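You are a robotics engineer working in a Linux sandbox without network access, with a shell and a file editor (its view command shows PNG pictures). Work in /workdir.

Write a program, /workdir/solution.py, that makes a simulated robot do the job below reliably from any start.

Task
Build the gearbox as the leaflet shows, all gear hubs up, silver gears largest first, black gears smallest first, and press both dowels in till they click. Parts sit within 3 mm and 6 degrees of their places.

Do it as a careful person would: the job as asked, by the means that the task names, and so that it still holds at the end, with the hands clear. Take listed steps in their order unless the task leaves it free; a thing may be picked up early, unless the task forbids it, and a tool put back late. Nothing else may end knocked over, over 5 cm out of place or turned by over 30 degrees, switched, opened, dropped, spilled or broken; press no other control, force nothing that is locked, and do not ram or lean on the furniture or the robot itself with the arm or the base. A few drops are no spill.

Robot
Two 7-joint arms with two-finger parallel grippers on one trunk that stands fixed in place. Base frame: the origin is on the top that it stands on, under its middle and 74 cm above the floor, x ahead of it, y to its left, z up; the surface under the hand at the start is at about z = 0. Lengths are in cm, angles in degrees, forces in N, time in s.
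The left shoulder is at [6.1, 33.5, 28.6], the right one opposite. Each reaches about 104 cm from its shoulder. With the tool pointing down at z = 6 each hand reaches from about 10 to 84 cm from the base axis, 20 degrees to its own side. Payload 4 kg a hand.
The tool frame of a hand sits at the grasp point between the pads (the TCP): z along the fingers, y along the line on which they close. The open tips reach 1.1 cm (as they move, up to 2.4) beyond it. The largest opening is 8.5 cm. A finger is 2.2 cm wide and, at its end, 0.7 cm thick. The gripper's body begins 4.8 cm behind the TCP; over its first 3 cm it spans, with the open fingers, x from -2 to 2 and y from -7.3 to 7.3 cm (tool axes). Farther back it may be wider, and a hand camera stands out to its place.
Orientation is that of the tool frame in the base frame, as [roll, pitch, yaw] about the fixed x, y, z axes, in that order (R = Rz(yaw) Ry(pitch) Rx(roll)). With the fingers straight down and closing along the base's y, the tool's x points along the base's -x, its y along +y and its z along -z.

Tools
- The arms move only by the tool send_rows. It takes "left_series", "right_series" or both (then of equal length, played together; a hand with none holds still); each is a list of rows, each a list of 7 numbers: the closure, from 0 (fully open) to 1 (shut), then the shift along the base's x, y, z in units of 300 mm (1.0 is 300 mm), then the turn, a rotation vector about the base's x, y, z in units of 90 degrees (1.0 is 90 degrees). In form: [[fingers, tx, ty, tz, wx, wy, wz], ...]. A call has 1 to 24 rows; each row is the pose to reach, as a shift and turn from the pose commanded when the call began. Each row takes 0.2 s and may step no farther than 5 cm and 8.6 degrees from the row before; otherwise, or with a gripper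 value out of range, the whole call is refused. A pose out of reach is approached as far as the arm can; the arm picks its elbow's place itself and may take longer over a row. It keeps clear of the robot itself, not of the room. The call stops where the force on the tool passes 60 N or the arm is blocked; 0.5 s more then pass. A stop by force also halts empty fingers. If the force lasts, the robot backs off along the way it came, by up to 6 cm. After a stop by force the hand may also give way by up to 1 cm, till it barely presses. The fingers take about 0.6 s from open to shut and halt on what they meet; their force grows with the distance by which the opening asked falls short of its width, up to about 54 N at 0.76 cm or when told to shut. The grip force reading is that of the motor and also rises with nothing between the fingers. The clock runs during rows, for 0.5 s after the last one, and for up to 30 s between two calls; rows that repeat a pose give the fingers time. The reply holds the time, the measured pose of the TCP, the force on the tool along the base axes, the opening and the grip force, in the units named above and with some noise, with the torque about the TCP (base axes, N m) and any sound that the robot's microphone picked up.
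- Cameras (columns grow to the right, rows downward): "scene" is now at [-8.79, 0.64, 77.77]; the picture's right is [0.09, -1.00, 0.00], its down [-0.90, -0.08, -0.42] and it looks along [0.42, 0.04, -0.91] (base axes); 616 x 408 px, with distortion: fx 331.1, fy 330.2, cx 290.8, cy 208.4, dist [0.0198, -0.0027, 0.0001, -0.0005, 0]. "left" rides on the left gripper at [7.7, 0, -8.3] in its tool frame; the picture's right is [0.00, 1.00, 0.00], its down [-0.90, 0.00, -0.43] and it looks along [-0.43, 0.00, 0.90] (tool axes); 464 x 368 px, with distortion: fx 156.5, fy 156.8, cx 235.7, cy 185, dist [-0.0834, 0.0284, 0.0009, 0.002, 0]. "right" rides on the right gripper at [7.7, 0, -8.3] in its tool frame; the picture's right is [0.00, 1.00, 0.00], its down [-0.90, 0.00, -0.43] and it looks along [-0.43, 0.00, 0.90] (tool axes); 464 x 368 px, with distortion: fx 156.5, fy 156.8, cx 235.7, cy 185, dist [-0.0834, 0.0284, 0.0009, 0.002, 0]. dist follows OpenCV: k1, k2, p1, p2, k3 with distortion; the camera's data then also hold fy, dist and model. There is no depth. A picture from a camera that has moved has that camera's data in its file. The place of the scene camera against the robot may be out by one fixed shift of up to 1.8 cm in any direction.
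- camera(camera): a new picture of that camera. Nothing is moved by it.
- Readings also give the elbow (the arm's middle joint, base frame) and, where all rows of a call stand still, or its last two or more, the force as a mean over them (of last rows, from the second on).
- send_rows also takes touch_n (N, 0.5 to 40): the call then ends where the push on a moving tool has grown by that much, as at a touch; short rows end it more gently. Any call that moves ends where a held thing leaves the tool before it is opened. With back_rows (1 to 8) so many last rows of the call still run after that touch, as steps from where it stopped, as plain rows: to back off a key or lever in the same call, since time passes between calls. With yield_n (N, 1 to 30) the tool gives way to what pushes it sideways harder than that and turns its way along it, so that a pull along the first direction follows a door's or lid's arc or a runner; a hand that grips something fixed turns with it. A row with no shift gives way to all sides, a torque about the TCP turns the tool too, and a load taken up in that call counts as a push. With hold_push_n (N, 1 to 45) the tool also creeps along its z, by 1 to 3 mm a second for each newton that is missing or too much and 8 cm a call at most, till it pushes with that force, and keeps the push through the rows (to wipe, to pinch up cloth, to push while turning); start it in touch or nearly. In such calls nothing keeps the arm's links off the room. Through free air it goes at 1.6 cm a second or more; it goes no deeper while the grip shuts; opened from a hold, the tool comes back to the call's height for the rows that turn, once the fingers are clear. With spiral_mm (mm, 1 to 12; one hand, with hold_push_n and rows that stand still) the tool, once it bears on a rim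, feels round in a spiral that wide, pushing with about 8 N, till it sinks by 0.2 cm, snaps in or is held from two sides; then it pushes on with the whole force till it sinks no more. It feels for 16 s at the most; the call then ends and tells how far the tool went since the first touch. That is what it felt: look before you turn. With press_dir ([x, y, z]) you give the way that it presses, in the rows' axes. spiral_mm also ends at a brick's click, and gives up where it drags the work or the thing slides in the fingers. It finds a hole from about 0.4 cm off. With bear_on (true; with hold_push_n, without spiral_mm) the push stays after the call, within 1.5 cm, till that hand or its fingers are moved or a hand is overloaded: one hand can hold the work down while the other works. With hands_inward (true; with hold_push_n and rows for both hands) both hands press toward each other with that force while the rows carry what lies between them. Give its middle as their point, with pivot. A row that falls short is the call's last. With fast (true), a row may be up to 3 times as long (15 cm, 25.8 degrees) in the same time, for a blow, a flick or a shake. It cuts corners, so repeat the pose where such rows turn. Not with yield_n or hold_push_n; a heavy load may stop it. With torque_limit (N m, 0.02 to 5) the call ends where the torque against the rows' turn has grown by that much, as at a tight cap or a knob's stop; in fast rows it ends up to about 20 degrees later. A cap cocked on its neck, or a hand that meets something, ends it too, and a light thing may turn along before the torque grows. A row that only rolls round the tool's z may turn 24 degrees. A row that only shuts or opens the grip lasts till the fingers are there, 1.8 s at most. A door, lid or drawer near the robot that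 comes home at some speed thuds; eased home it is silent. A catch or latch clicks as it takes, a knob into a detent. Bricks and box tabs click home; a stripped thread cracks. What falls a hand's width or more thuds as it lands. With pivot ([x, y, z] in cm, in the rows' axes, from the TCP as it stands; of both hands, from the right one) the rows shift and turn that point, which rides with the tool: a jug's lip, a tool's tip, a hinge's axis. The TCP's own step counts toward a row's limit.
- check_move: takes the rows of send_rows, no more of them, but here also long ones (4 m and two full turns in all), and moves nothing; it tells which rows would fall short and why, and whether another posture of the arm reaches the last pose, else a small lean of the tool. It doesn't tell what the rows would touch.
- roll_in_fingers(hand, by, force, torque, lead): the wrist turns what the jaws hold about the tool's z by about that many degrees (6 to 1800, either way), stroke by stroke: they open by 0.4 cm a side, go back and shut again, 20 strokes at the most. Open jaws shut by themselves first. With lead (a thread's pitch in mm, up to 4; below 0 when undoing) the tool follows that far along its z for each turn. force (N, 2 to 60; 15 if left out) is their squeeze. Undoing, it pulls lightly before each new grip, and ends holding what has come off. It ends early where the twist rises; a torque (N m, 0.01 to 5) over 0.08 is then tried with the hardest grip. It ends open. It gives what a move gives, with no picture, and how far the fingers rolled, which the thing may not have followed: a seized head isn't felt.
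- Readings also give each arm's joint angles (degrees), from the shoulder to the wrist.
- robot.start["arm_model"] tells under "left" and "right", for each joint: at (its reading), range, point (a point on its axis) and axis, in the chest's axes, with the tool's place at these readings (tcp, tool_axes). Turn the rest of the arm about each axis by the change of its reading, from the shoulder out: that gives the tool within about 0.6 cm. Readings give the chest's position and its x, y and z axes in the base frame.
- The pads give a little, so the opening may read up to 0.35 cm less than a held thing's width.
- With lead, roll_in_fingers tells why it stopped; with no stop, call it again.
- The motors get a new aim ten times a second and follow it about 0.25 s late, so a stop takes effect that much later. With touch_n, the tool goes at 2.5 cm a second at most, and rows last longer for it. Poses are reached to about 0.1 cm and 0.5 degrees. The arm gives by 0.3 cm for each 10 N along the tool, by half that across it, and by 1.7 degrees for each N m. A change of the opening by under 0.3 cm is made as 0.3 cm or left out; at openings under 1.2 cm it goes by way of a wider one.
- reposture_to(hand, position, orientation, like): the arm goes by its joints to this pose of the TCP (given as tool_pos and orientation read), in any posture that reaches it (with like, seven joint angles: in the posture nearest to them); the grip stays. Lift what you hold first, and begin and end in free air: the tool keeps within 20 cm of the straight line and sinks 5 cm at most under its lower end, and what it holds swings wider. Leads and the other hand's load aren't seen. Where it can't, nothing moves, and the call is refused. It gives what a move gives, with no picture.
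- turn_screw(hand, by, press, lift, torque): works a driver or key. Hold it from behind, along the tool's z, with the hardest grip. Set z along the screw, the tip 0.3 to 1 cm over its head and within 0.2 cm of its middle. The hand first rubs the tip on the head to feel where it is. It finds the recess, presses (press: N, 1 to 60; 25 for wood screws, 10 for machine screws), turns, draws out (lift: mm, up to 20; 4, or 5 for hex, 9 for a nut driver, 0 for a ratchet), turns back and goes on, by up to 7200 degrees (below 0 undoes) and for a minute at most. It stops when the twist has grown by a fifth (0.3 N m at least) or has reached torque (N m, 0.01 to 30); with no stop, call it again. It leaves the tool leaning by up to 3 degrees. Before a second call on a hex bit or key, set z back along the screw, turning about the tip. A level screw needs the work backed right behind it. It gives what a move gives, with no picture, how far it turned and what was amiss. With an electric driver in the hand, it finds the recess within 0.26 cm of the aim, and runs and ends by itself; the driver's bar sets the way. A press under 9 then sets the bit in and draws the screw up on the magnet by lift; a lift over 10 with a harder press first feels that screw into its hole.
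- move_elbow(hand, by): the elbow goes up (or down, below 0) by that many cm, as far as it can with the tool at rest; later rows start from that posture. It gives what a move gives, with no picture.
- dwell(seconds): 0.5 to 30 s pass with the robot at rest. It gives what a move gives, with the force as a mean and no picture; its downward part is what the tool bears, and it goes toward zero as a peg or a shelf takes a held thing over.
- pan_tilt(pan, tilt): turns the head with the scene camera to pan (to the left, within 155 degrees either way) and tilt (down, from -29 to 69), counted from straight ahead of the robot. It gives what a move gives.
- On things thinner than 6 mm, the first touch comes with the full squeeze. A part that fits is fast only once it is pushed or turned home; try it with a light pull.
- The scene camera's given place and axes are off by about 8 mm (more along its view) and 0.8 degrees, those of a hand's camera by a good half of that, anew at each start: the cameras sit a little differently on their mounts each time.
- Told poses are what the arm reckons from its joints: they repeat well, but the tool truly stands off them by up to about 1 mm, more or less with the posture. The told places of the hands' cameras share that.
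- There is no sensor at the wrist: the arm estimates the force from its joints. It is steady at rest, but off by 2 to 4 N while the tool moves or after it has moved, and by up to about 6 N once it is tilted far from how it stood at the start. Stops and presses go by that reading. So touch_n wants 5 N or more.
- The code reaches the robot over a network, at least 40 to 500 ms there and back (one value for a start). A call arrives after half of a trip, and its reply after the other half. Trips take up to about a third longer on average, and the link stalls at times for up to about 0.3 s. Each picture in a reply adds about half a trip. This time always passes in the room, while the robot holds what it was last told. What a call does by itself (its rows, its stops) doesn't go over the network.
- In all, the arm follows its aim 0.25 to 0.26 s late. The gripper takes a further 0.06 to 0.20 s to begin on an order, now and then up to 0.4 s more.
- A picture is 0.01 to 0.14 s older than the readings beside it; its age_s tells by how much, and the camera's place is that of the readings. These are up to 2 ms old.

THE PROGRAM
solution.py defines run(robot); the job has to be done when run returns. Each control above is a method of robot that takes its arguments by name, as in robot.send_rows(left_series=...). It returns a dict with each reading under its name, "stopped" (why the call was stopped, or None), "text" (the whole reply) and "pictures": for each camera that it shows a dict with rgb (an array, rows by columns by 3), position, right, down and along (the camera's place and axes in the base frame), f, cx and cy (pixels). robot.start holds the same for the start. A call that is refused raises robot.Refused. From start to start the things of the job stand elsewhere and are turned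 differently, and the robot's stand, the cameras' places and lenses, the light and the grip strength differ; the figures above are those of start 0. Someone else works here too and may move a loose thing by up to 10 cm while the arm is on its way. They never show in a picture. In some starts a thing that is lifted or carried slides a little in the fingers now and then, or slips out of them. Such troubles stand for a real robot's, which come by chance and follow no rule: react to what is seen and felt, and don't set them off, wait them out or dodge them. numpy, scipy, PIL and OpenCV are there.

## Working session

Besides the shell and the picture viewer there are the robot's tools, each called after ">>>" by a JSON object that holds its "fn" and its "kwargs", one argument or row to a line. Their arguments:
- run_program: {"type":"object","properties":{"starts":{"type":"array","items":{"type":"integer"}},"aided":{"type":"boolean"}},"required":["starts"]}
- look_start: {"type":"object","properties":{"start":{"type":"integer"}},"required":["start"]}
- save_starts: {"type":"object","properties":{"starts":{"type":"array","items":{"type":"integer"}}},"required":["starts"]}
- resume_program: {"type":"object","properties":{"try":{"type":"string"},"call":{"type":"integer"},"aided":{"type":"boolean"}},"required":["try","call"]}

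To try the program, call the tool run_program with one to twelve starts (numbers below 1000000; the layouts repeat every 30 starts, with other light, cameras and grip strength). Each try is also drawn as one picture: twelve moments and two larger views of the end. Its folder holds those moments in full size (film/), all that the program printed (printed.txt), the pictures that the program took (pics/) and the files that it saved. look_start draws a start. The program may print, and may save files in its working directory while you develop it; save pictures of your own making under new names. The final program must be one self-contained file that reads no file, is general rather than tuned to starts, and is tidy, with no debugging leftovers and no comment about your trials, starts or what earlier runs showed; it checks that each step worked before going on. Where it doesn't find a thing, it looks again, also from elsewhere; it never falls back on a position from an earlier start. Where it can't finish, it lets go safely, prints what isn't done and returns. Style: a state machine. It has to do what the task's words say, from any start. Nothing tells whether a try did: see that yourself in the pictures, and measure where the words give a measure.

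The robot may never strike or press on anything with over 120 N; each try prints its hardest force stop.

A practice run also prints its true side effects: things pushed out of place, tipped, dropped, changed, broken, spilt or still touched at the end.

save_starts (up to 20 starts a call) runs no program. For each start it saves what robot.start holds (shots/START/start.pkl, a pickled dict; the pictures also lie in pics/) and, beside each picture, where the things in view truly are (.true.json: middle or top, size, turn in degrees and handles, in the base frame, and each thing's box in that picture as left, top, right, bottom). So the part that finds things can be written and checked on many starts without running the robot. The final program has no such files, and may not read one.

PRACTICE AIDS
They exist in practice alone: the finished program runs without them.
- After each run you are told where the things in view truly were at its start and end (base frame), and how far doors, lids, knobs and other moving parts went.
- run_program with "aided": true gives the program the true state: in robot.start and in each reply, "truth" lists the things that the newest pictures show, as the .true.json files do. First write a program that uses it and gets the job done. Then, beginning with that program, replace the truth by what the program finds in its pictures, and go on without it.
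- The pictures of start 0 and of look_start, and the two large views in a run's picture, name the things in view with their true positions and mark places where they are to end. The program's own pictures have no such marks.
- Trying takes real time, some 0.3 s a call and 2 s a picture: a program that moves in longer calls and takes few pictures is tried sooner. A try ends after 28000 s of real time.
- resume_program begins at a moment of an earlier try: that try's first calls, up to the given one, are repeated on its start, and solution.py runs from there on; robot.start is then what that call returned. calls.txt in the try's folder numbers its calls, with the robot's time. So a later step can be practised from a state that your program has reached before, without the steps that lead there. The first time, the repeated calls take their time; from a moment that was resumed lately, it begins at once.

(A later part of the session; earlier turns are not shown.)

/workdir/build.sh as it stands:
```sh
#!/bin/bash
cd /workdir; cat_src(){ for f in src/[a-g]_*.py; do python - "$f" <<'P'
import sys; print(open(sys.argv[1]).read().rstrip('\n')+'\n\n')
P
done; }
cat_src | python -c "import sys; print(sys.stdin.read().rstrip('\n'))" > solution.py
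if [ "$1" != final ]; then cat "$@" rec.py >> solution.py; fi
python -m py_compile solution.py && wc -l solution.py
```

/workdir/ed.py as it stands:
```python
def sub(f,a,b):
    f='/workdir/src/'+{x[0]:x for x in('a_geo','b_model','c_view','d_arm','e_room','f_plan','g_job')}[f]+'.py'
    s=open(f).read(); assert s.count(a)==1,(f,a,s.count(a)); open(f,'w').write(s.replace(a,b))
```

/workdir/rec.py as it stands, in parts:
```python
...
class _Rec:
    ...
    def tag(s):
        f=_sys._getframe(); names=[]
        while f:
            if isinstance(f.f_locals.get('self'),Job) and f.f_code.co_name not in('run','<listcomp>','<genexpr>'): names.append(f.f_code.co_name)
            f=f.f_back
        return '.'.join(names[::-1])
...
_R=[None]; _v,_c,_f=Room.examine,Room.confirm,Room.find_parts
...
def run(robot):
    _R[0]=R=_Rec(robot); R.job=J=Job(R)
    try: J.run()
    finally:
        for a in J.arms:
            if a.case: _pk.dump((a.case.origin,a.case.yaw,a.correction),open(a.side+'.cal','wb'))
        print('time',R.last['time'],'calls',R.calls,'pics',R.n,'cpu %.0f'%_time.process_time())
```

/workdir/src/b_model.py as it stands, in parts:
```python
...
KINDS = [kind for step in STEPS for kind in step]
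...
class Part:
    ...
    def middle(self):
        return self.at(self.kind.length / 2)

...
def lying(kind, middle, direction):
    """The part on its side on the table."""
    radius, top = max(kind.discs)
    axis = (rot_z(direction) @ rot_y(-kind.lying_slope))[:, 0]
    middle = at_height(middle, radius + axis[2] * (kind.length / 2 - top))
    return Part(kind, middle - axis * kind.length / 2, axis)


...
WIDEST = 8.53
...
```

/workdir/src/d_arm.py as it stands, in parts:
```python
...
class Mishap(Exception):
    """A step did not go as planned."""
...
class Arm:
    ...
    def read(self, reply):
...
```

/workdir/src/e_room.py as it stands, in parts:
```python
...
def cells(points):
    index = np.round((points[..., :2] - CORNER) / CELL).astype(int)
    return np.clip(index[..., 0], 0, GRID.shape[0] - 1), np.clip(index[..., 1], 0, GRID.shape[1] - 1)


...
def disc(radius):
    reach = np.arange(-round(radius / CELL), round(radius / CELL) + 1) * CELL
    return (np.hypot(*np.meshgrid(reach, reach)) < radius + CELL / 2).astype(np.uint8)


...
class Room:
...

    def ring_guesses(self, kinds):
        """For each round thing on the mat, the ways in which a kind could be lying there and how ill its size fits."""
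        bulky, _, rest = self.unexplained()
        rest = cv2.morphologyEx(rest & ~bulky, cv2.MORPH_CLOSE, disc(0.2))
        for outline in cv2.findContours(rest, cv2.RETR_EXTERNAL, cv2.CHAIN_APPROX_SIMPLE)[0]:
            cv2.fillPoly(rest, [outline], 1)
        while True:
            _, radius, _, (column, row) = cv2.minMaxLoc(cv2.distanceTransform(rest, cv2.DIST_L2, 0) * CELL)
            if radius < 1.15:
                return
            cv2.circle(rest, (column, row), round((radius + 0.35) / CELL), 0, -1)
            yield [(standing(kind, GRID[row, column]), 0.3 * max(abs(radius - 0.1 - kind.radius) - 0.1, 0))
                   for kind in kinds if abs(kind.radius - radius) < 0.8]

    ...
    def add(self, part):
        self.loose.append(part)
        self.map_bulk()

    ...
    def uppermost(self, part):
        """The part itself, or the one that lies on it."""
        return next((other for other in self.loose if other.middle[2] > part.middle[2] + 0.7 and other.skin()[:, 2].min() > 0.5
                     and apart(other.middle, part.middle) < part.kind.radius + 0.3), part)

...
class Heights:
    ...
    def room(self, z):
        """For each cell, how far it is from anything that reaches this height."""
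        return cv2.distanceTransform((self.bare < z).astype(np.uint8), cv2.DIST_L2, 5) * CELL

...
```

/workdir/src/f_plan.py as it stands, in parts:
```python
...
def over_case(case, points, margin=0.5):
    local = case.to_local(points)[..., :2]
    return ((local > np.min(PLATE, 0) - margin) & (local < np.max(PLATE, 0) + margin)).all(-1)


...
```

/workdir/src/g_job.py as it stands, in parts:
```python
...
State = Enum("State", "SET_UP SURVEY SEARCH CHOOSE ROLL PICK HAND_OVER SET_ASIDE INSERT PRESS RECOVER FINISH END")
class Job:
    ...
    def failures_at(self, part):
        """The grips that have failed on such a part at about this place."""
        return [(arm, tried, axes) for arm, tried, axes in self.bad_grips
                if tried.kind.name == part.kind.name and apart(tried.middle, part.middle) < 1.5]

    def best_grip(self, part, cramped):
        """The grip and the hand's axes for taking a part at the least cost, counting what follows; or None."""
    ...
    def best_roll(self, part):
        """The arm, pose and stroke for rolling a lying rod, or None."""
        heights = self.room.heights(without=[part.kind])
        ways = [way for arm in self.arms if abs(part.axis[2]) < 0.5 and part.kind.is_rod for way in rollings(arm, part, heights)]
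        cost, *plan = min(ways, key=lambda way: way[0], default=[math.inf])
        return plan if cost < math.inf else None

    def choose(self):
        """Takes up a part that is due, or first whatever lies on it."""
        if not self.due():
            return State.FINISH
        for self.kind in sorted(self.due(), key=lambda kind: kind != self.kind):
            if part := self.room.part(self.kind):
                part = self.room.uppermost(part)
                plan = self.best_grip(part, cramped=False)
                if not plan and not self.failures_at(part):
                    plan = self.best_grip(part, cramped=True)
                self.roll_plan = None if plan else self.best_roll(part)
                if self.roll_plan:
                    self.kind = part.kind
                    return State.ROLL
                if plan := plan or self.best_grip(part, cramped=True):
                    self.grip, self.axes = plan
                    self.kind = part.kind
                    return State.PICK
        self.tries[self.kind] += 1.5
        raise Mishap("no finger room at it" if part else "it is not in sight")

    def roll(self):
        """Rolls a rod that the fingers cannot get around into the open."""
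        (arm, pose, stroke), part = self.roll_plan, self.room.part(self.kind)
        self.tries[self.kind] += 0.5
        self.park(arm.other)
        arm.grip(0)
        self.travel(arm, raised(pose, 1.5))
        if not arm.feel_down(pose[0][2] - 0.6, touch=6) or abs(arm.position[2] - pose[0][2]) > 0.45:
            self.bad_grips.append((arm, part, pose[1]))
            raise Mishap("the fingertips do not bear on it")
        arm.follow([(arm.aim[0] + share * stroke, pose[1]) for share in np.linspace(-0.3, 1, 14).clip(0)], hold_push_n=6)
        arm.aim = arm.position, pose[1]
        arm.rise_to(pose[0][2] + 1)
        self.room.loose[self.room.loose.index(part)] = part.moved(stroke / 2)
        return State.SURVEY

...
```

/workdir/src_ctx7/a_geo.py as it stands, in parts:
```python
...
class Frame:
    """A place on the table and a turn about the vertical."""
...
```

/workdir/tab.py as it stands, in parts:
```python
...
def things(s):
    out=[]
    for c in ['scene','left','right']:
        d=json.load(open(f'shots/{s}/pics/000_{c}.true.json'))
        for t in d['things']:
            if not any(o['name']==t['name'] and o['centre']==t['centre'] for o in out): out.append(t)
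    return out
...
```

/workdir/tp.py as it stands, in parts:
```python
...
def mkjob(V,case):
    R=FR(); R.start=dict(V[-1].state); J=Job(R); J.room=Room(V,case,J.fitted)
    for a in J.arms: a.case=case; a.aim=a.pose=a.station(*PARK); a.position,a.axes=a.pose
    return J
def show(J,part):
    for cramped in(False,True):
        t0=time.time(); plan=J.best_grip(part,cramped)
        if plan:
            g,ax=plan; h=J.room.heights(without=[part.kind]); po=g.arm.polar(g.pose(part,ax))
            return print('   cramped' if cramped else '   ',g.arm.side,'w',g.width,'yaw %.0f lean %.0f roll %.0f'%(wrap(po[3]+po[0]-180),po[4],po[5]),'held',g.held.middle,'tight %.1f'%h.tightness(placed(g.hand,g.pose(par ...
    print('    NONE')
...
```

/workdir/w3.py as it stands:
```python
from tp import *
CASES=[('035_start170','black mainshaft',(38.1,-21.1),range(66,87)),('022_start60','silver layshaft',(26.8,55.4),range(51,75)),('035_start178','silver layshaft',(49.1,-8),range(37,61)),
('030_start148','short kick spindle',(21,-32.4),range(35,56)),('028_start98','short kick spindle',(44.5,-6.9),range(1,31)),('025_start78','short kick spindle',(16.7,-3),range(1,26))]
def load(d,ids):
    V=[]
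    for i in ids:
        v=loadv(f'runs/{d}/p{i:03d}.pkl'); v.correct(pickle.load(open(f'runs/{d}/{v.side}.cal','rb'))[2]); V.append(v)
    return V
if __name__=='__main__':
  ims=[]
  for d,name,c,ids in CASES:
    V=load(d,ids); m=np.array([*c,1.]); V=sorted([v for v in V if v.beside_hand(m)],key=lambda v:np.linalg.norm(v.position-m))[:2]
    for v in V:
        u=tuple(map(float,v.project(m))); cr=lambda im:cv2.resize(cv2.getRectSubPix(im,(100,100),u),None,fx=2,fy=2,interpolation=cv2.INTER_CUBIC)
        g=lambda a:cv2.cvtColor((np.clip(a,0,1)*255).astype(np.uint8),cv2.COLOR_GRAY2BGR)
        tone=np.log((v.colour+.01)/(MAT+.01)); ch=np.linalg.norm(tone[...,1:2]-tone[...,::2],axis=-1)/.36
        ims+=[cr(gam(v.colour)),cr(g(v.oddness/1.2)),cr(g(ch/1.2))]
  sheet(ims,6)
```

View /workdir/v/a.png

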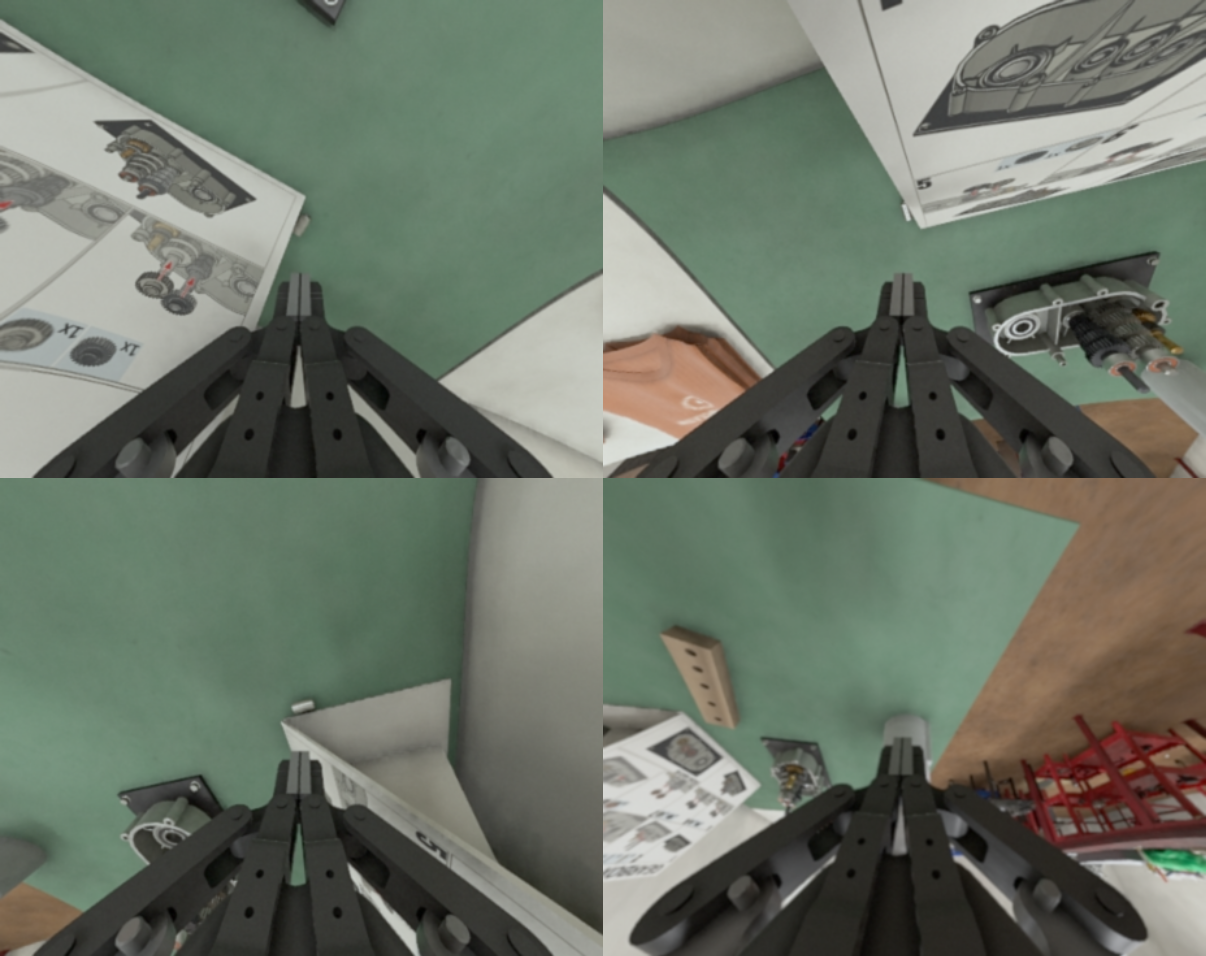

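```bash
cd /workdir; cat > w5.py <<'E'
from w3 import *
d='035_start178'; V=load(d,range(352,373)); a,b=(pickle.load(open(f'runs/{d}/{s}.cal','rb')) for s in('left','right')); case=Frame((a[0]+b[0])/2,(a[1]+b[1])/2)
J=mkjob([v for v in V if 'tour' in v.tag],case); J.fitted+=KINDS[:15]; k=KINDS[15]; print(len(KINDS),k.place)
p=lying(k,(56.65,13.15,0),0); J.room.add(p); R=J.room
i,j=cells(p.middle); print(R.fixed[i-15:i+30:3,j-12:j+24:2].round(0).astype(int))
for n in range(4):
    show(J,p); r=J.best_roll(p); print('roll',r and (r[1][0],r[2]))
    R.fixed=np.maximum(cv2.erode(R.fixed,disc(0.4)),R.built)
E
python w5.py
```

```text
16 far boss
[[ 1  1  1  1  1  0  0  0  0  0  0  0  0  0  0  0  0  0]
 [ 2  2  2  2  2  0  0  0  0  0  0  0  0  0  0  0  0  0]
 [ 3  3  3  3  3  0  0  0  0  0  0  0  0  0  0  0  0  0]
 [ 4  4  4  4  4  0  0  0  0  0  0  0  0  0  0  0  0  0]
 [ 5  5  5  5  5  0  0  0  0  0  0  0  0  0  0  0  0  0]
 [ 6  6  6  6  6  0  0  0  0  0  0  0  0  0  0  0  0  0]
 [ 8  8  8  8  7  0  0  0  0  0  0  0  0  0  0  0  0  0]
 [ 9  9  9  9  8  1  0  0  0  0  0  0  0  0  0  0  0  0]
 [10 10 10 10  9  2  0  0  0  0  0  0  0  0  0  0  0  0]
 [11 11 11 11 10  3  0  0  0  0  0  0  0  0  0  0  0  0]
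 [12 12 12 12 12  4  0  0  0  0  0  0  0  0  0  0  0  0]
 [13 13 13 13 13  5  0  0  0  0  0  0  0  0  0  0  0  0]
 [14 14 14 14 14  6  1  0  0  0  0  0  0  0  0  0  0  0]
 [15 15 15 15 15  8  3  0  0  0  0  0  0  0  0  0  0  0]
 [16 16 16 16 16  9  4  0  0  0  0  0  0  0  0  0  0  0]]
    NONE
roll None
    NONE
roll None
   cramped left w 2.59619611716883 yaw -78 lean 6 roll 0 held [-0.64  0.    2.05] tight 1.6 (25.0, <State.SET_ASIDE: 8>) 0s
roll None
   cramped left w 2.59619611716883 yaw -78 lean 6 roll 0 held [-0.29  0.    2.02] tight 1.3 (25.0, <State.SET_ASIDE: 8>) 0s
roll (array([56.65, 13.6 ,  3.65]), array([0., 1., 0.]))
```

```bash
cd /workdir; cat > e5.py <<'E'
from ed import sub
s=open('src/g_job.py').read(); a=s.index('    def choose(self):'); b=s.index('    def roll(self):')
s=s[:a]+'''    def plan_for(self, part):
        """Plans how to take a part, or how to get it free first; gives the state that does so, or None."""
        plan = self.best_grip(part, cramped=False) or not self.failures_at(part) and self.best_grip(part, cramped=True)
        self.roll_plan = None if plan else self.best_roll(part)
        if self.roll_plan:
            return State.ROLL
        if plan := plan or self.best_grip(part, cramped=True):
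            self.grip, self.axes = plan
            return State.PICK

    def choose(self):
        """Takes up a part that is due, or first whatever lies on it; at need the hand goes nearer to bulky things."""
        due = sorted(self.due(), key=lambda kind: kind != self.kind)
        if not due:
            return State.FINISH
        parts = [self.room.uppermost(part) for part in map(self.room.part, due) if part]
        for _ in range(4):
            for part in parts:
                if state := self.plan_for(part):
                    self.kind = part.kind
                    return state
            self.room.pare_bulk()
        self.kind = due[0]
        self.tries[self.kind] += 1.5
        raise Mishap("no finger room at it" if self.room.part(self.kind) else "it is not in sight")

'''+s[b:]
open('src/g_job.py','w').write(s)
sub('e','''    def ring_guesses(self''','''    def pare_bulk(self):
        """Takes back some of the margin around the bulky things."""
        self.fixed = np.maximum(cv2.erode(self.fixed, disc(0.4)), self.built)

    def ring_guesses(self''')
E
python e5.py; ./build.sh; cat fk.py | head -50; ls *.py | tr '\n' ' '
```

```text
1999 solution.py
"""Kinematic dry run of the planner: parts put at random places/attitudes; no physics."""
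from tp import *
import io,contextlib
class Fake:
    class Refused(Exception): pass
    def __init__(s,S): s.start=dict(S); s.job=None; s.log=[]
def dry(J):
    def follow(arm,path,hold=1,**o):
        path=list(path); st=max(arm.strain(p) for p in path); J.worst=max(J.worst,st); st>1.03 and print('   strain',[f.name for f in __import__('traceback').extract_stack()[3:-2]],arm.joints(max(path,key=arm.strain)).round(),np.argmax([arm.strain(p) for p in path]),len(path))
        arm.aim=arm.pose=path[-1]; arm.position,arm.axes=arm.pose; return False
    def grip(arm,gap): arm.loaded=False; arm.gap=gap
    def take_hold(g): g.arm.gap=g.width; g.arm.loaded=True
    for a in J.arms:
        a.follow=lambda *x,a=a,**k:follow(a,*x,**k); a.grip=lambda g,a=a:grip(a,g); a.look=lambda:None; a.raise_elbow=lambda:None
        def fd(z,touch,a=a):
            a.go((at_height(a.aim[0],z+1.5),a.aim[1])); return True
        a.feel_down=fd
    J.take_hold=take_hold; J.has_slid=lambda:False; J.room.confirm=lambda p,v:p
    globals()['gauge']=lambda p,v:p
    import dev; dev.gauge=lambda p,v:p
def trial(J,part,loose,fitted):
    J.fitted[:]=fitted; J.room.loose=loose+[part]; J.tries.clear(); J.kind=part.kind; J.worst=0; J.bad_grips=[]; J.bad_meetings=[]
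    for a in J.arms: a.aim=a.pose=a.station(*PARK); a.position,a.axes=a.pose; a.loaded=False; a.gap=0
    J.due=lambda:[part.kind]; st=State.CHOOSE; seq=[]
    try:
        while st not in(State.FINISH,State.INSERT) and len(seq)<14:
            seq.append(st.name[:2]+(J.grip.arm.side[0] if st is State.PICK else '')); st=getattr(J,st.name.lower())()
        if st is State.INSERT:
            g=J.grip; seat=J.room.seat(part.kind); h=J.room.heights(); _,axes,short=seating(g,seat,h); e=raised(g.pose(seat,axes),part.kind.entry-part.kind.seated+1.4)
            J.travel(g.arm,J.gate(e,h)); J.travel(g.arm,e); return True,seq
        return False,seq
    except Mishap as m:
        import traceback; tb=traceback.extract_tb(m.__traceback__)
        return False,seq+[str(m),'|'.join(f.name for f in tb[1:]),tb[1].line[:50],*(str(a.polar(a.aim).round()) for a in J.arms)]
if __name__=='__main__':
    rng=np.random.default_rng(int(sys.argv[1])); N=int(sys.argv[2]); what=sys.argv[3]
    for d in sys.argv[4:]:
        V,case,T=setup(d); J=mkjob(V,case); J.room.find_parts(KINDS); dry(J); L=list(J.room.loose); ok=0
        for i in range(N):
            k=rng.choice([k for k in KINDS if k.form in what.split(',')]); n=KINDS.index(k); fitted=KINDS[:n]; loose=[p for p in L if KINDS.index(p.kind)>n]
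            J.fitted[:]=fitted; J.room.loose=loose; h=J.room.heights()
            while True:
                c=np.r_[rng.uniform(10,56),rng.uniform(-50,50),0]
                p=lying(k,c,rng.uniform(0,360)) if k.is_rod else standing(k,c,rng.choice([1,-1]) if k.form=='gear' else 1)
                if h.grown[0][cells(p.skin())].max()==0: break
            t0=time.time(); good,seq=trial(J,p,loose,fitted); ok+=good
            if not good or len(seq)>9 or J.worst>1.03 or time.time()-t0>15: print(' ',d[-3:],k.name,p.middle,p.axis,'GOOD' if good else 'BAD',' '.join(seq),'strain %.2f'%J.worst,'%.0fs'%(time.time()-t0),flush=True)
        print(d,ok,'of',N,flush=True)
cam0.py dev.py e1.py e2.py e3.py e4.py e5.py ed.py fk.py fk2.py fk3.py fk4.py fk5.py fk6.py fk7.py h.py h2.py h3.py h4.py h5.py h6.py h7.py lib0.py lib1.py m1.py m10.py m11.py m12.py m13.py m14.py m15.py m2.py m3.py m4.py m5.py m6.py m7.py m8.py m9.py only_survey.py rec.py s1.py solution.py survey_t.py t.py t1.py t2.py t3.py t4.py t5.py tab.py tp.py tp2.py tp3.py u1.py u10.py u11.py u2.py u3.py u4.py u5.py u6.py u7.py u8.py u9.py w1.py w2.py w3.py w4.py w5.py x1.py x2.py x3.py 
```

>>> {"fn": "run_program", "kwargs": {
  "starts": [160,164,165,170],
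  "aided": true
}}

```text
start 160: the program ran to its end; ended at 1365 s after 642 calls; force stops 0; side effects: none; picture: runs/038_start160/film.png
truly, at the start (base frame, cm): black mainshaft middle [43.5, -8.7, 6.7], turned -94.0 degrees; silver layshaft middle [43.2, -13.7, 6.0], turned -94.0 degrees; short kick spindle middle [28.5, -23.8, 3.8], turned -103.0 degrees; largest silver gear middle [14.1, 7.1, 0.8], turned -103.0 degrees; large silver gear middle [51.7, 31.3, 0.8], turned -125.0 degrees; medium silver gear middle [13.4, 21.6, 0.8], turned 89.0 degrees; small silver gear middle [42.6, 12.1, 0.8], turned 89.0 degrees; small black gear middle [14.5, -9.5, 0.8], turned 169.0 degrees; medium black gear middle [37.0, 27.5, 0.8], turned 175.0 degrees; large black gear middle [35.4, 38.9, 0.8], turned 75.0 degrees; kick pinion middle [47.3, -34.8, 0.8], turned 106.0 degrees; kick ratchet middle [1.1, -25.6, 0.5], turned -25.0 degrees; sealed bearing middle [42.6, 6.3, 0.5], turned -8.0 degrees; sealed bearing middle [13.3, -24.7, 0.5], turned 102.0 degrees; hollow dowel middle [31.1, -37.6, 0.6], turned -125.0 degrees; hollow dowel middle [42.2, -4.9, 0.6], turned -59.0 degrees
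truly, at the end (base frame, cm): black mainshaft middle [28.5, 1.4, 8.3], turned -34.0 degrees; silver layshaft middle [28.5, -2.8, 7.6], turned -94.0 degrees; short kick spindle middle [26.9, -7.2, 6.1], turned -88.0 degrees; largest silver gear middle [28.5, -2.8, 5.3], turned -61.0 degrees; large silver gear middle [28.5, -2.8, 6.9], turned 156.0 degrees; medium silver gear middle [28.5, -2.8, 8.5], turned 75.0 degrees; small silver gear middle [28.5, -2.8, 10.1], turned 118.0 degrees; large black gear middle [28.5, 1.4, 10.1], turned -15.0 degrees; kick pinion middle [26.9, -7.2, 5.3], turned -98.0 degrees; kick ratchet middle [26.9, -7.2, 6.6], turned -2.0 degrees; sealed bearing middle [28.5, 1.4, 11.4], turned 37.0 degrees; sealed bearing middle [28.5, -2.8, 11.4], turned 13.0 degrees; hollow dowel middle [23.4, 5.1, 6.4], turned 164.0 degrees; hollow dowel middle [31.2, -8.1, 6.4], turned 44.0 degrees; folded orange t-shirt middle [25.0, 80.8, 2.9], turned -89.0 degrees; folded orange t-shirt middle [24.6, 79.8, 0.9], turned -91.0 degrees
INSERT kick ratchet: it slipped out of the fingers
PICK large silver gear: its top is felt at 0.40 cm
PICK hollow dowel: the fingers closed to 1.16 cm, not to 2.68
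The gearbox is built.
time 1364.8 calls 642 pics 130 cpu 66

start 164: the program ran to its end; ended at 1695 s after 813 calls; force stops 0; side effects: none; picture: runs/038_start164/film.png
truly, at the start (base frame, cm): black mainshaft middle [38.5, -25.0, 6.7], turned -90.0 degrees; silver layshaft middle [38.5, -30.0, 6.0], turned -90.0 degrees; short kick spindle middle [41.9, -15.0, 3.8], turned -144.0 degrees; largest silver gear middle [21.5, 19.1, 0.8], turned -33.0 degrees; large silver gear middle [16.3, 42.4, 0.8], turned 78.0 degrees; medium silver gear middle [51.3, 29.6, 0.8], turned -15.0 degrees; small silver gear middle [43.2, 11.1, 0.8], turned 10.0 degrees; small black gear middle [43.8, -8.5, 0.8], turned -173.0 degrees; medium black gear middle [40.2, 20.3, 0.8], turned 104.0 degrees; large black gear middle [23.4, 30.1, 0.8], turned -116.0 degrees; kick pinion middle [27.9, -41.0, 0.8], turned -83.0 degrees; kick ratchet middle [26.9, -29.4, 0.5], turned -51.0 degrees; sealed bearing middle [8.5, -4.4, 0.5], turned 38.0 degrees; sealed bearing middle [56.8, -41.8, 0.5], turned -41.0 degrees; hollow dowel middle [49.3, -31.7, 0.6], turned 144.0 degrees; hollow dowel middle [32.3, -33.4, 0.6], turned 40.0 degrees
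truly, at the end (base frame, cm): black mainshaft middle [28.5, -3.6, 8.3], turned -16.0 degrees; silver layshaft middle [28.5, -7.8, 7.6], turned -36.0 degrees; short kick spindle middle [26.9, -12.3, 6.1], turned -174.0 degrees; largest silver gear middle [28.5, -7.8, 5.3], turned 38.0 degrees; large silver gear middle [28.5, -7.8, 6.9], turned -73.0 degrees; medium silver gear middle [28.5, -7.8, 8.5], turned -25.0 degrees; small silver gear middle [28.5, -7.8, 10.1], turned -30.0 degrees; small black gear middle [28.5, -3.6, 6.9], turned -144.0 degrees; medium black gear middle [28.5, -3.6, 8.5], turned -166.0 degrees; large black gear middle [28.5, -3.6, 10.1], turned -10.0 degrees; kick pinion middle [26.9, -12.3, 5.3], turned 0.0 degrees; kick ratchet middle [26.8, -12.3, 6.6], turned 174.0 degrees; sealed bearing middle [28.5, -7.8, 11.4], turned -23.0 degrees; sealed bearing middle [28.5, -3.6, 11.4], turned 34.0 degrees; hollow dowel middle [23.4, 0.1, 6.4], turned -58.0 degrees; hollow dowel middle [31.2, -13.1, 6.4], turned 146.0 degrees
INSERT largest silver gear: it slipped out of the fingers
INSERT medium silver gear: it slipped out of the fingers
INSERT hollow dowel: it slipped out of the fingers
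PICK hollow dowel: it is not where it was seen
The gearbox is built.
time 1695.0 calls 813 pics 161 cpu 82

start 165: the program ran to its end; ended at 1410 s after 617 calls; force stops 0; side effects: none; picture: runs/038_start165/film.png
truly, at the start (base frame, cm): black mainshaft middle [48.1, -27.2, 6.7], turned -101.0 degrees; silver layshaft middle [47.2, -32.1, 6.0], turned -101.0 degrees; short kick spindle middle [37.5, -37.1, 3.8], turned 148.0 degrees; largest silver gear middle [48.2, 15.2, 0.8], turned -92.0 degrees; large silver gear middle [19.1, -4.9, 0.8], turned -86.0 degrees; medium silver gear middle [22.2, 29.9, 0.8], turned -40.0 degrees; small silver gear middle [48.5, 0.6, 0.8], turned -118.0 degrees; small black gear middle [29.8, 42.0, 0.8], turned -56.0 degrees; medium black gear middle [21.3, 16.0, 0.8], turned -76.0 degrees; large black gear middle [39.4, 21.5, 0.8], turned 149.0 degrees; kick pinion middle [16.3, -36.3, 0.8], turned 160.0 degrees; kick ratchet middle [36.4, -43.6, 0.5], turned -62.0 degrees; sealed bearing middle [25.2, -27.6, 0.5], turned 132.0 degrees; sealed bearing middle [46.3, -19.5, 0.5], turned -9.0 degrees; hollow dowel middle [24.0, -28.0, 1.6], turned 66.0 degrees; hollow dowel middle [25.4, -36.9, 0.6], turned 166.0 degrees
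truly, at the end (base frame, cm): black mainshaft middle [33.5, -3.6, 8.3], turned 4.0 degrees; silver layshaft middle [33.5, -7.8, 7.6], turned -148.0 degrees; short kick spindle middle [31.9, -12.2, 6.1], turned 162.0 degrees; largest silver gear middle [33.5, -7.8, 5.3], turned 150.0 degrees; large silver gear middle [33.5, -7.8, 6.9], turned 4.0 degrees; medium silver gear middle [33.5, -7.8, 8.5], turned -116.0 degrees; small silver gear middle [33.5, -7.8, 10.1], turned -58.0 degrees; small black gear middle [33.5, -3.6, 6.9], turned -161.0 degrees; medium black gear middle [33.5, -3.6, 8.5], turned 75.0 degrees; large black gear middle [33.5, -3.6, 10.1], turned -90.0 degrees; kick pinion middle [31.9, -12.3, 5.3], turned 128.0 degrees; kick ratchet middle [31.8, -12.2, 6.6], turned 58.0 degrees; sealed bearing middle [33.5, -7.8, 11.4], turned -168.0 degrees; sealed bearing middle [33.5, -3.6, 11.4], turned 22.0 degrees; hollow dowel middle [36.3, -13.1, 6.4], turned 172.0 degrees; hollow dowel middle [28.4, 0.2, 6.4], turned 141.0 degrees
PICK medium black gear: it is not where it was seen
The gearbox is built.
time 1409.5 calls 617 pics 98 cpu 85

start 170: the program crashed; ended at 312 s after 146 calls; force stops 0; side effects: none; picture: runs/038_start170/film.png
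truly, at the start (base frame, cm): black mainshaft middle [44.8, -23.7, 6.7], turned -88.0 degrees; silver layshaft middle [44.9, -28.7, 6.0], turned -88.0 degrees; short kick spindle middle [19.5, -24.4, 3.8], turned 96.0 degrees; largest silver gear middle [34.9, 27.8, 0.8], turned 167.0 degrees; large silver gear middle [52.4, 43.0, 0.8], turned 151.0 degrees; medium silver gear middle [43.3, 31.8, 0.8], turned 161.0 degrees; small silver gear middle [55.9, 28.9, 0.8], turned -106.0 degrees; small black gear middle [26.7, 47.8, 0.8], turned -179.0 degrees; medium black gear middle [7.9, 24.2, 0.8], turned -95.0 degrees; large black gear middle [45.8, 9.1, 0.8], turned -54.0 degrees; kick pinion middle [46.1, -7.6, 0.8], turned -175.0 degrees; kick ratchet middle [28.1, -19.0, 0.5], turned -142.0 degrees; sealed bearing middle [17.2, -29.9, 0.5], turned -59.0 degrees; sealed bearing middle [38.9, -17.5, 0.5], turned -158.0 degrees; hollow dowel middle [39.3, -38.8, 0.6], turned 141.0 degrees; hollow dowel middle [30.2, -39.8, 0.6], turned 162.0 degrees
truly, at the end (base frame, cm): black mainshaft middle [44.7, -23.7, 6.7], turned -88.0 degrees; silver layshaft middle [18.0, 3.7, 0.9], turned -32.0 degrees; short kick spindle middle [31.9, -7.3, 6.1], turned 45.0 degrees; largest silver gear middle [34.9, 27.8, 0.8], turned 167.0 degrees; large silver gear middle [52.4, 43.0, 0.8], turned 151.0 degrees; medium silver gear middle [43.3, 31.8, 0.8], turned 161.0 degrees; small silver gear middle [55.9, 28.9, 0.8], turned -106.0 degrees; small black gear middle [26.7, 47.8, 0.8], turned -179.0 degrees; medium black gear middle [7.9, 24.2, 0.8], turned -95.0 degrees; large black gear middle [45.8, 9.1, 0.8], turned -54.0 degrees; kick pinion middle [46.1, -7.6, 0.8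], turned -175.0 degrees; kick ratchet middle [28.1, -19.0, 0.5], turned -142.0 degrees; sealed bearing middle [17.2, -29.9, 0.5], turned -59.0 degrees; sealed bearing middle [38.9, -17.5, 0.5], turned -158.0 degrees; hollow dowel middle [39.3, -38.8, 0.6], turned 141.0 degrees; hollow dowel middle [30.2, -39.8, 0.6], turned 162.0 degrees
INSERT silver layshaft: it slipped out of the fingers
time 311.2 calls 146 pics 54 cpu 32
Traceback (most recent call last):
  File "solution.py", line 1995, in run
    try: J.run()
         ~~~~~^^
  File "solution.py", line 1474, in run
    state = getattr(self, state.name.lower())()
  File "solution.py", line 1568, in search
    part, cost = self.room.examine(part, self.look_around(part))
                 ~~~~~~~~~~~~~~~~~^^^^^^^^^^^^^^^^^^^^^^^^^^^^^^
  File "solution.py", line 1983, in _verify
    _J.clear(); r=_v(s,g,views); p=r[0]; _note('verify',g.kind.name,g.middle,g.axis,'->',(p.middle,p.axis),np.array(_J)); return r
                  ~~^^^^^^^^^^^
  File "solution.py", line 1099, in examine
    ways = [guess] + [guess.flipped()] * (guess.kind.form == "gear" or guess.is_lying_shaft)
                     ~~~~~~~~~~~~~~~~~~^~~~~~~~~~~~~~~~~~~~~~~~~~~~~~~~~~~~~~~~~~~~~~~~~~~~~
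TypeError: can't multiply sequence by non-int of type 'numpy.bool'
```

```bash
cd /workdir; cat > e6.py <<'E'
from ed import sub
sub('b','''        return self.kind.form == "shaft" and abs(self.axis[2]) < 0.7''','''        return self.kind.form == "shaft" and bool(abs(self.axis[2]) < 0.7)''')
sub('b','''        return abs(self.axis[2]) > 0.99 and self.middle[2] < self.kind.length / 2 + 0.25''','''        return bool(abs(self.axis[2]) > 0.99 and self.middle[2] < self.kind.length / 2 + 0.25)''')
E
python e6.py; grep -nE "[])] \* " src/*.py | grep -vE "np\.|CELL|@" | cut -c1-170; grep -h "hub_is_up.*touch" runs/038_*/moves.txt | sed -E "s/.*\[([a-z]+ [a-z ]+)\].*touch_n': 7\} \[[^,]*, [^,]*, ([^]]*)\] \[[-0-9]*, ([-0-9]*).*F \[[^,]*, [^,]*, ([^]]*)\].*/\2 l\3 F\4/" | tr '\n' ';'
```

```text
src/a_geo.py:73:    return pose[0] - pose[1][:, 2] * by, pose[1]
src/b_model.py:155:        ray = points[..., None, :] + unit(eye - points)[..., None, :] * depths[:, None] - self.foot
src/b_model.py:178:                edges += [on_skin(radius, side * graze, bottom + (k + 0.5 + spread) * (top - bottom) / count)
src/b_model.py:185:        for radius in (kind.bore,) * (kind.bore > 0) + (0.9, 1.3) * (kind.form == "bearing"):
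src/b_model.py:201:    middle = at_height(middle, radius + axis[2] * (kind.length / 2 - top))
src/c_view.py:72:            limits = (normals[:, 1:] * corners).sum(1)
src/c_view.py:186:                total += is_edge.sum() * pattern_match(view, part, moved.reshape(len(moves), *lines.shape), is_edge, width)
src/c_view.py:215:    near = fit(part, [view], [slide(aside, 0.2)] + [swivel(closing, 1)] * swinging)[1]
src/c_view.py:216:    far = fit(part, [view], [slide(aside, 1.2)] + [swivel(closing, 12)] * swinging)[1]
src/c_view.py:224:    aside = part.across(view.position - part.middle)[1] * (radius + 0.8) / 2
src/d_arm.py:79:        path = list(path) + [path[-1]] * hold
src/d_arm.py:173:        return [(at_height(self.shoulder + rot_z(bearing)[:, 0] * distance, z), facing(twist + bearing - 180, lean, roll))
src/e_room.py:126:    step = min(math.degrees(0.4 / max(kind.length / 2, kind.radius)), 15) * (1 + aslant)
src/e_room.py:135:    return 0.15 * (part.kind.form == "dowel" or part.kind.length > 8) * part.axis[2] ** 2
src/e_room.py:247:            things += [best] * bool(best)
src/e_room.py:284:                skin = shape.skin(0.6) * (0.8, 0.8, 1)
src/e_room.py:320:        ways = [guess] + [guess.flipped()] * (guess.kind.form == "gear" or guess.is_lying_shaft)
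src/e_room.py:382:        return points[..., 2] - below - (below > 0) * self.MARGINS[level] * 0.4
src/f_plan.py:78:                   (yaws, leans, rolls), abs(share - 0.45) * 10)
src/f_plan.py:97:    ways = [part] + [part.flipped()] * part.kind.is_even
src/f_plan.py:104:                grip = pinching(arm, way, point + (axes[:, 2] + UP) * 0.48 * (roll != 0) * (1, 1, 0), width, axes, play, sidelong)
src/f_plan.py:111:                grip.shallow = max(lift - 0.18, 0.01) * by_feel
src/f_plan.py:204:                found += [(total, giving, taking, axes)] * bool(total < math.inf)
src/g_job.py:185:                options[arm] += [(cost + arm.trespass(pose[0]), yaw, pose)] * bool(cost < math.inf)
src/g_job.py:186:        arm = min(self.arms, key=lambda arm: sum(sorted([cost for cost, *_ in options[arm]] + [20] * 12)[:12]))
src/g_job.py:211:            options += [(6.0, State.HAND_OVER)] * can_hand_over(grip)
src/g_job.py:416:            beside = above[0] + rot_z(arm.case.yaw)[:, 0] * (side - PLACES[self.kind.place][0]), above[1]
3.35 l0 F0.4;3.36 l0 F0.9;3.42 l0 F1.1;2.81 l0 F-2.4;3.41 l0 F1.1;3.55 l12 F0.4;3.51 l12 F0.3;3.56 l12 F0.9;3.41 l0 F1.6;3.54 l12 F1.1;3.59 l24 F1.4;3.39 l0 F0.5;3.4 l0 F1.9;3.37 l0 F1.3;3.56 l34 F1.7;3.37 l0 F2.2;3.4 l1 F0.7;3.39 l0 F1.1;3.38 l0 F1.5;3.54 l12 F-0.1;3.39 l0 F2.1;3.56 l34 F0.8;3.38 l0 F4.3;3.54 l12 F1.0;3.37 l0 F0.9;3.62 l12 F1.3;3.62 l12 F1.1;3.43 l0 F0.9;3.35 l0 F4.1;
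```

```bash
cd /workdir; grep -n "large silver gear" runs/038_start160/moves.txt | grep -E "pick|NOTE" | cut -d: -f2- | sed -E "s/ j \[[^]]*\]//" | cut -c1-200 | head -14; echo; grep -E "hollow dowel" runs/038_start160/moves.txt | grep -E "pick|NOTE" | sed -E "s/ j \[[^]]*\]//" | cut -c1-220 | head -30
```

```text
253 551.8 pick [large silver gear] l send  [28.6, 1.27, 19.75] [180, 0, -90] F [-1.6, -0.4, -0.5] gap 5.92  
254 557.4 pick.travel [large silver gear] l send  [51.82, 31.39, 5.34] [180, 0, 15] F [0.2, -0.8, 0.0] gap 5.92  
255 NOTE confirm large silver gear [51.8  31.35  0.8 ] -> (array([-0.02, -0.08,  0.  ]), array([0., 0., 1.]))
256 559.6 pick.hub_is_up [large silver gear] l send  [51.82, 31.39, 5.35] [180, 0, 15] F [-0.6, -1.8, -0.6] gap 2.72  
257 560.8 pick.hub_is_up [large silver gear] l send  [51.81, 31.31, 4.82] [180, 0, 15] F [0.1, -1.8, -0.4] gap 2.72  
258 562.7 pick.hub_is_up [large silver gear] l send {'touch_n': 7} [51.83, 31.25, 2.81] [180, 0, 15] F [-0.8, -1.4, -2.4] gap 2.72  
259 564.1 pick.hub_is_up [large silver gear] l send  [51.83, 31.36, 5.3] [180, 0, 15] F [-2.8, -0.8, -1.6] gap 2.72  
260 565.6 pick.hub_is_up [large silver gear] l send  [51.83, 31.37, 5.29] [180, 0, 15] F [-2.8, -0.8, -1.5] gap 5.92  
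314 NOTE verify large silver gear [45.87 29.94  0.8 ] [0. 0. 1.] -> (array([45.82, 29.94,  0.8 ]), array([0., 0., 1.])) [-0.45 -0.43 -0.47 -0.46]
315 683.3 pick [large silver gear] l send  [45.93, 29.93, 7.02] [-180, 0, 45] F [-1.0, -1.9, -1.4] gap 5.88  
316 684.9 pick.travel [large silver gear] l move  [45.95, 29.93, 7.03] [-180, 0, 45] F [-1.3, -0.9, -0.5] gap 5.88  ['left hand out of reach, approached as far as the arm can: row 1']
317 688.9 pick.travel [large silver gear] l send  [45.9, 29.97, 5.32] [180, 0, -15] F [-0.9, -1.0, 1.3] gap 5.88  
318 NOTE confirm large silver gear [45.82 29.94  0.8 ] -> (array([-0.04, -0.05,  0.  ]), array([0., 0., 1.]))
319 691.0 pick.hub_is_up [large silver gear] l send  [45.9, 29.96, 5.32] [180, 0, -15] F [-1.0, -1.0, 1.3] gap 2.69  

475 1004.3 pick [hollow dowel] r send  [28.39, -3.08, 17.75] [-180, 0, -60] F [2.3, 0.1, -1.5] gap 3.23  
476 1009.7 pick.travel [hollow dowel] r send  [41.4, -4.09, 17.74] [180, 0, 92] F [-0.2, -2.5, -2.7] gap 3.23  
477 1012.1 pick.travel [hollow dowel] r send  [42.04, -4.22, 5.17] [-180, 0, 99] F [-0.5, -1.1, -0.4] gap 3.23  
478 NOTE confirm hollow dowel [42.13 -4.96  0.6 ] -> (array([-0.1 ,  0.09,  0.  ]), array([0.95, 0.32, 0.  ]))
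479 1013.9 pick [hollow dowel] r send  [42.16, -4.11, 4.65] [-180, 0, 85] F [-1.2, -1.4, -1.1] gap 3.23  
480 1015.9 pick [hollow dowel] r send {'touch_n': 8} [42.11, -4.16, 2.53] [-180, 0, 85] F [0.4, -0.9, 0.9] gap 3.23  
481 1017.7 pick.take_hold [hollow dowel] r send  [42.11, -4.16, 2.53] [-180, 0, 85] F [0.4, -0.7, 0.8] gap 1.16  
482 1019.4 pick.take_hold [hollow dowel] r send  [42.11, -4.16, 2.53] [-180, 0, 85] F [0.5, -0.7, 0.7] gap 3.33  
526 NOTE found [('hollow dowel', [31.1, -37.6, 0.6]), ('hollow dowel', [42.1, -5.1, 0.6])]
527 NOTE verify hollow dowel [ 31.09 -37.61   0.6 ] [ 0.82 -0.57  0.  ] -> (array([ 31.09, -37.61,   0.6 ]), array([ 0.82, -0.57,  0.  ])) [-0.33 -0.35]
528 1112.7 pick [hollow dowel] r send  [30.04, -58.0, 31.98] [180, 0, -35] F [0.9, -0.3, 0.1] gap 2.58  
529 1113.7 pick.travel [hollow dowel] r move  [30.04, -58.0, 31.98] [180, 0, -35] F [0.9, -0.3, 0.0] gap 2.58  ['right hand out of reach, approached as far as the arm can: row 1']
530 1118.7 pick.travel [hollow dowel] r send  [31.26, -37.77, 5.41] [-180, 12, -35] F [0.0, -0.5, 0.6] gap 2.58  
531 NOTE confirm hollow dowel [ 31.09 -37.61   0.6 ] -> (array([-0.07,  0.04,  0.  ]), array([ 0.75, -0.66,  0.  ]))
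532 1120.4 pick [hollow dowel] r send  [31.21, -37.75, 4.86] [-180, 12, -41] F [1.4, 0.3, -1.7] gap 2.58  
533 1122.4 pick [hollow dowel] r send {'touch_n': 8} [31.15, -37.74, 2.73] [-180, 12, -41] F [0.8, -0.1, -1.0] gap 2.58  
534 1124.1 pick.take_hold [hollow dowel] r send  [31.16, -37.74, 2.73] [-180, 12, -41] F [0.9, -0.2, -1.0] gap 1.19  
539 1133.9 pick [hollow dowel] r send  [40.24, -35.99, 5.41] [-180, 12, 0] F [2.6, -0.2, -0.8] gap 2.65  
540 1136.5 pick.travel [hollow dowel] r send  [41.26, -36.03, 5.25] [-180, 0, 0] F [-0.8, -0.4, -0.9] gap 2.65  
541 NOTE confirm hollow dowel [ 40.06 -36.02   0.6 ] -> (array([-0.02,  0.17,  0.  ]), array([1.  , 0.05, 0.  ]))
542 1138.2 pick [hollow dowel] r send  [41.25, -35.8, 4.77] [-180, 0, 3] F [1.1, -0.3, -1.9] gap 2.65  
543 1140.2 pick [hollow dowel] r send {'touch_n': 8} [41.19, -35.75, 2.56] [-180, 0, 3] F [2.9, 0.1, -1.2] gap 2.65  
544 1141.8 pick.take_hold [hollow dowel] r send  [41.2, -35.75, 2.58] [-180, 0, 3] F [2.9, 0.0, -1.0] gap 1.19  
563 1193.1 pick [hollow dowel] l send  [47.99, 32.01, 6.45] [180, -1, -105] F [0.3, -0.4, 0.0] gap 2.65  
564 1197.7 pick.travel [hollow dowel] l send  [47.92, 31.89, 6.44] [180, -1, -15] F [-2.0, -1.7, 0.1] gap 2.65  
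565 NOTE confirm hollow dowel [47.95 31.91  1.2 ] -> (array([ 0.  , -0.02,  0.  ]), array([0., 0., 1.]))
566 1199.3 pick [hollow dowel] l send  [47.93, 31.89, 5.97] [180, -1, -15] F [-2.1, -1.1, 2.0] gap 2.65  
567 1201.3 pick [hollow dowel] l send {'touch_n': 8} [47.96, 31.89, 3.98] [180, -1, -15] F [-0.5, -1.7, 0.0] gap 2.65  
568 1203.0 pick.take_hold [hollow dowel] l send  [47.96, 31.89, 3.99] [180, -1, -15] F [-0.4, -1.8, 0.1] gap 1.19  
586 1235.0 pick [hollow dowel] l send  [23.19, 5.22, 12.57] [180, -1, -45] F [-1.3, -0.8, 0.8] gap 2.58  
```

```bash
cd /workdir; sed -i 's/_R\[0\]=R=_Rec(robot);/_R[0]=R=_Rec(globals().get("WRAP",lambda r:r)(robot));/' rec.py; cat > chaos.py <<'E'


# ---- practice harness: lets go of parts in mid-carry
class _Chaos:
    def __init__(s,r):
        s.r=r; s.start=r.start; s.Refused=r.Refused; s.done=Counter()
        s.rng=np.random.default_rng(int(abs(r.start['left_tool_pos'][0])*1000+r.start['pictures']['scene']['f']*100))
    def __getattr__(s,name):
        f=getattr(s.r,name)
        if name!='send_rows': return f
        def call(**kw):
            J=_R[0].job; key=next(k for k in kw if k.endswith('series')); arm=J.arms[key[0]=='r']; rows=kw[key]
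            if arm.loaded and len(kw)==1 and s.done[J.kind]<1 and _R[0].tag().endswith('travel'):
                for k in range(1,len(rows)):
                    step=np.linalg.norm(np.subtract(rows[k],rows[k-1])[1:4])*30
                    p=arm.position+np.array(rows[k][1:4])*30
                    if s.rng.random()<CH*step*(INCASE if over_case(arm.case,p,-1) else 1):
                        s.done[J.kind]+=1; op=max(0,1-(arm.gap+1.5)/WIDEST)
                        new=rows[:k]+[[op,*r[1:]] for r in (rows[k:k+2]+rows[-1:]*2)[:2]]; new+=[new[-1]]*2
                        if len(new)>24: s.done[J.kind]-=1; break
                        f(**{key:new}); r=f(**{key:[[1,0,0,0,0,0,0]]*3})
                        r['stopped']='the held thing left the tool'; r['text']+='\nFORCED: the held thing left the tool'
                        print('  drop',J.kind.name,p.round(1)); return r
            return f(**kw)
        return call
WRAP=_Chaos; CH=0.016; INCASE=0.3
E
./build.sh chaos.py
```

```text
2025 solution.py
```

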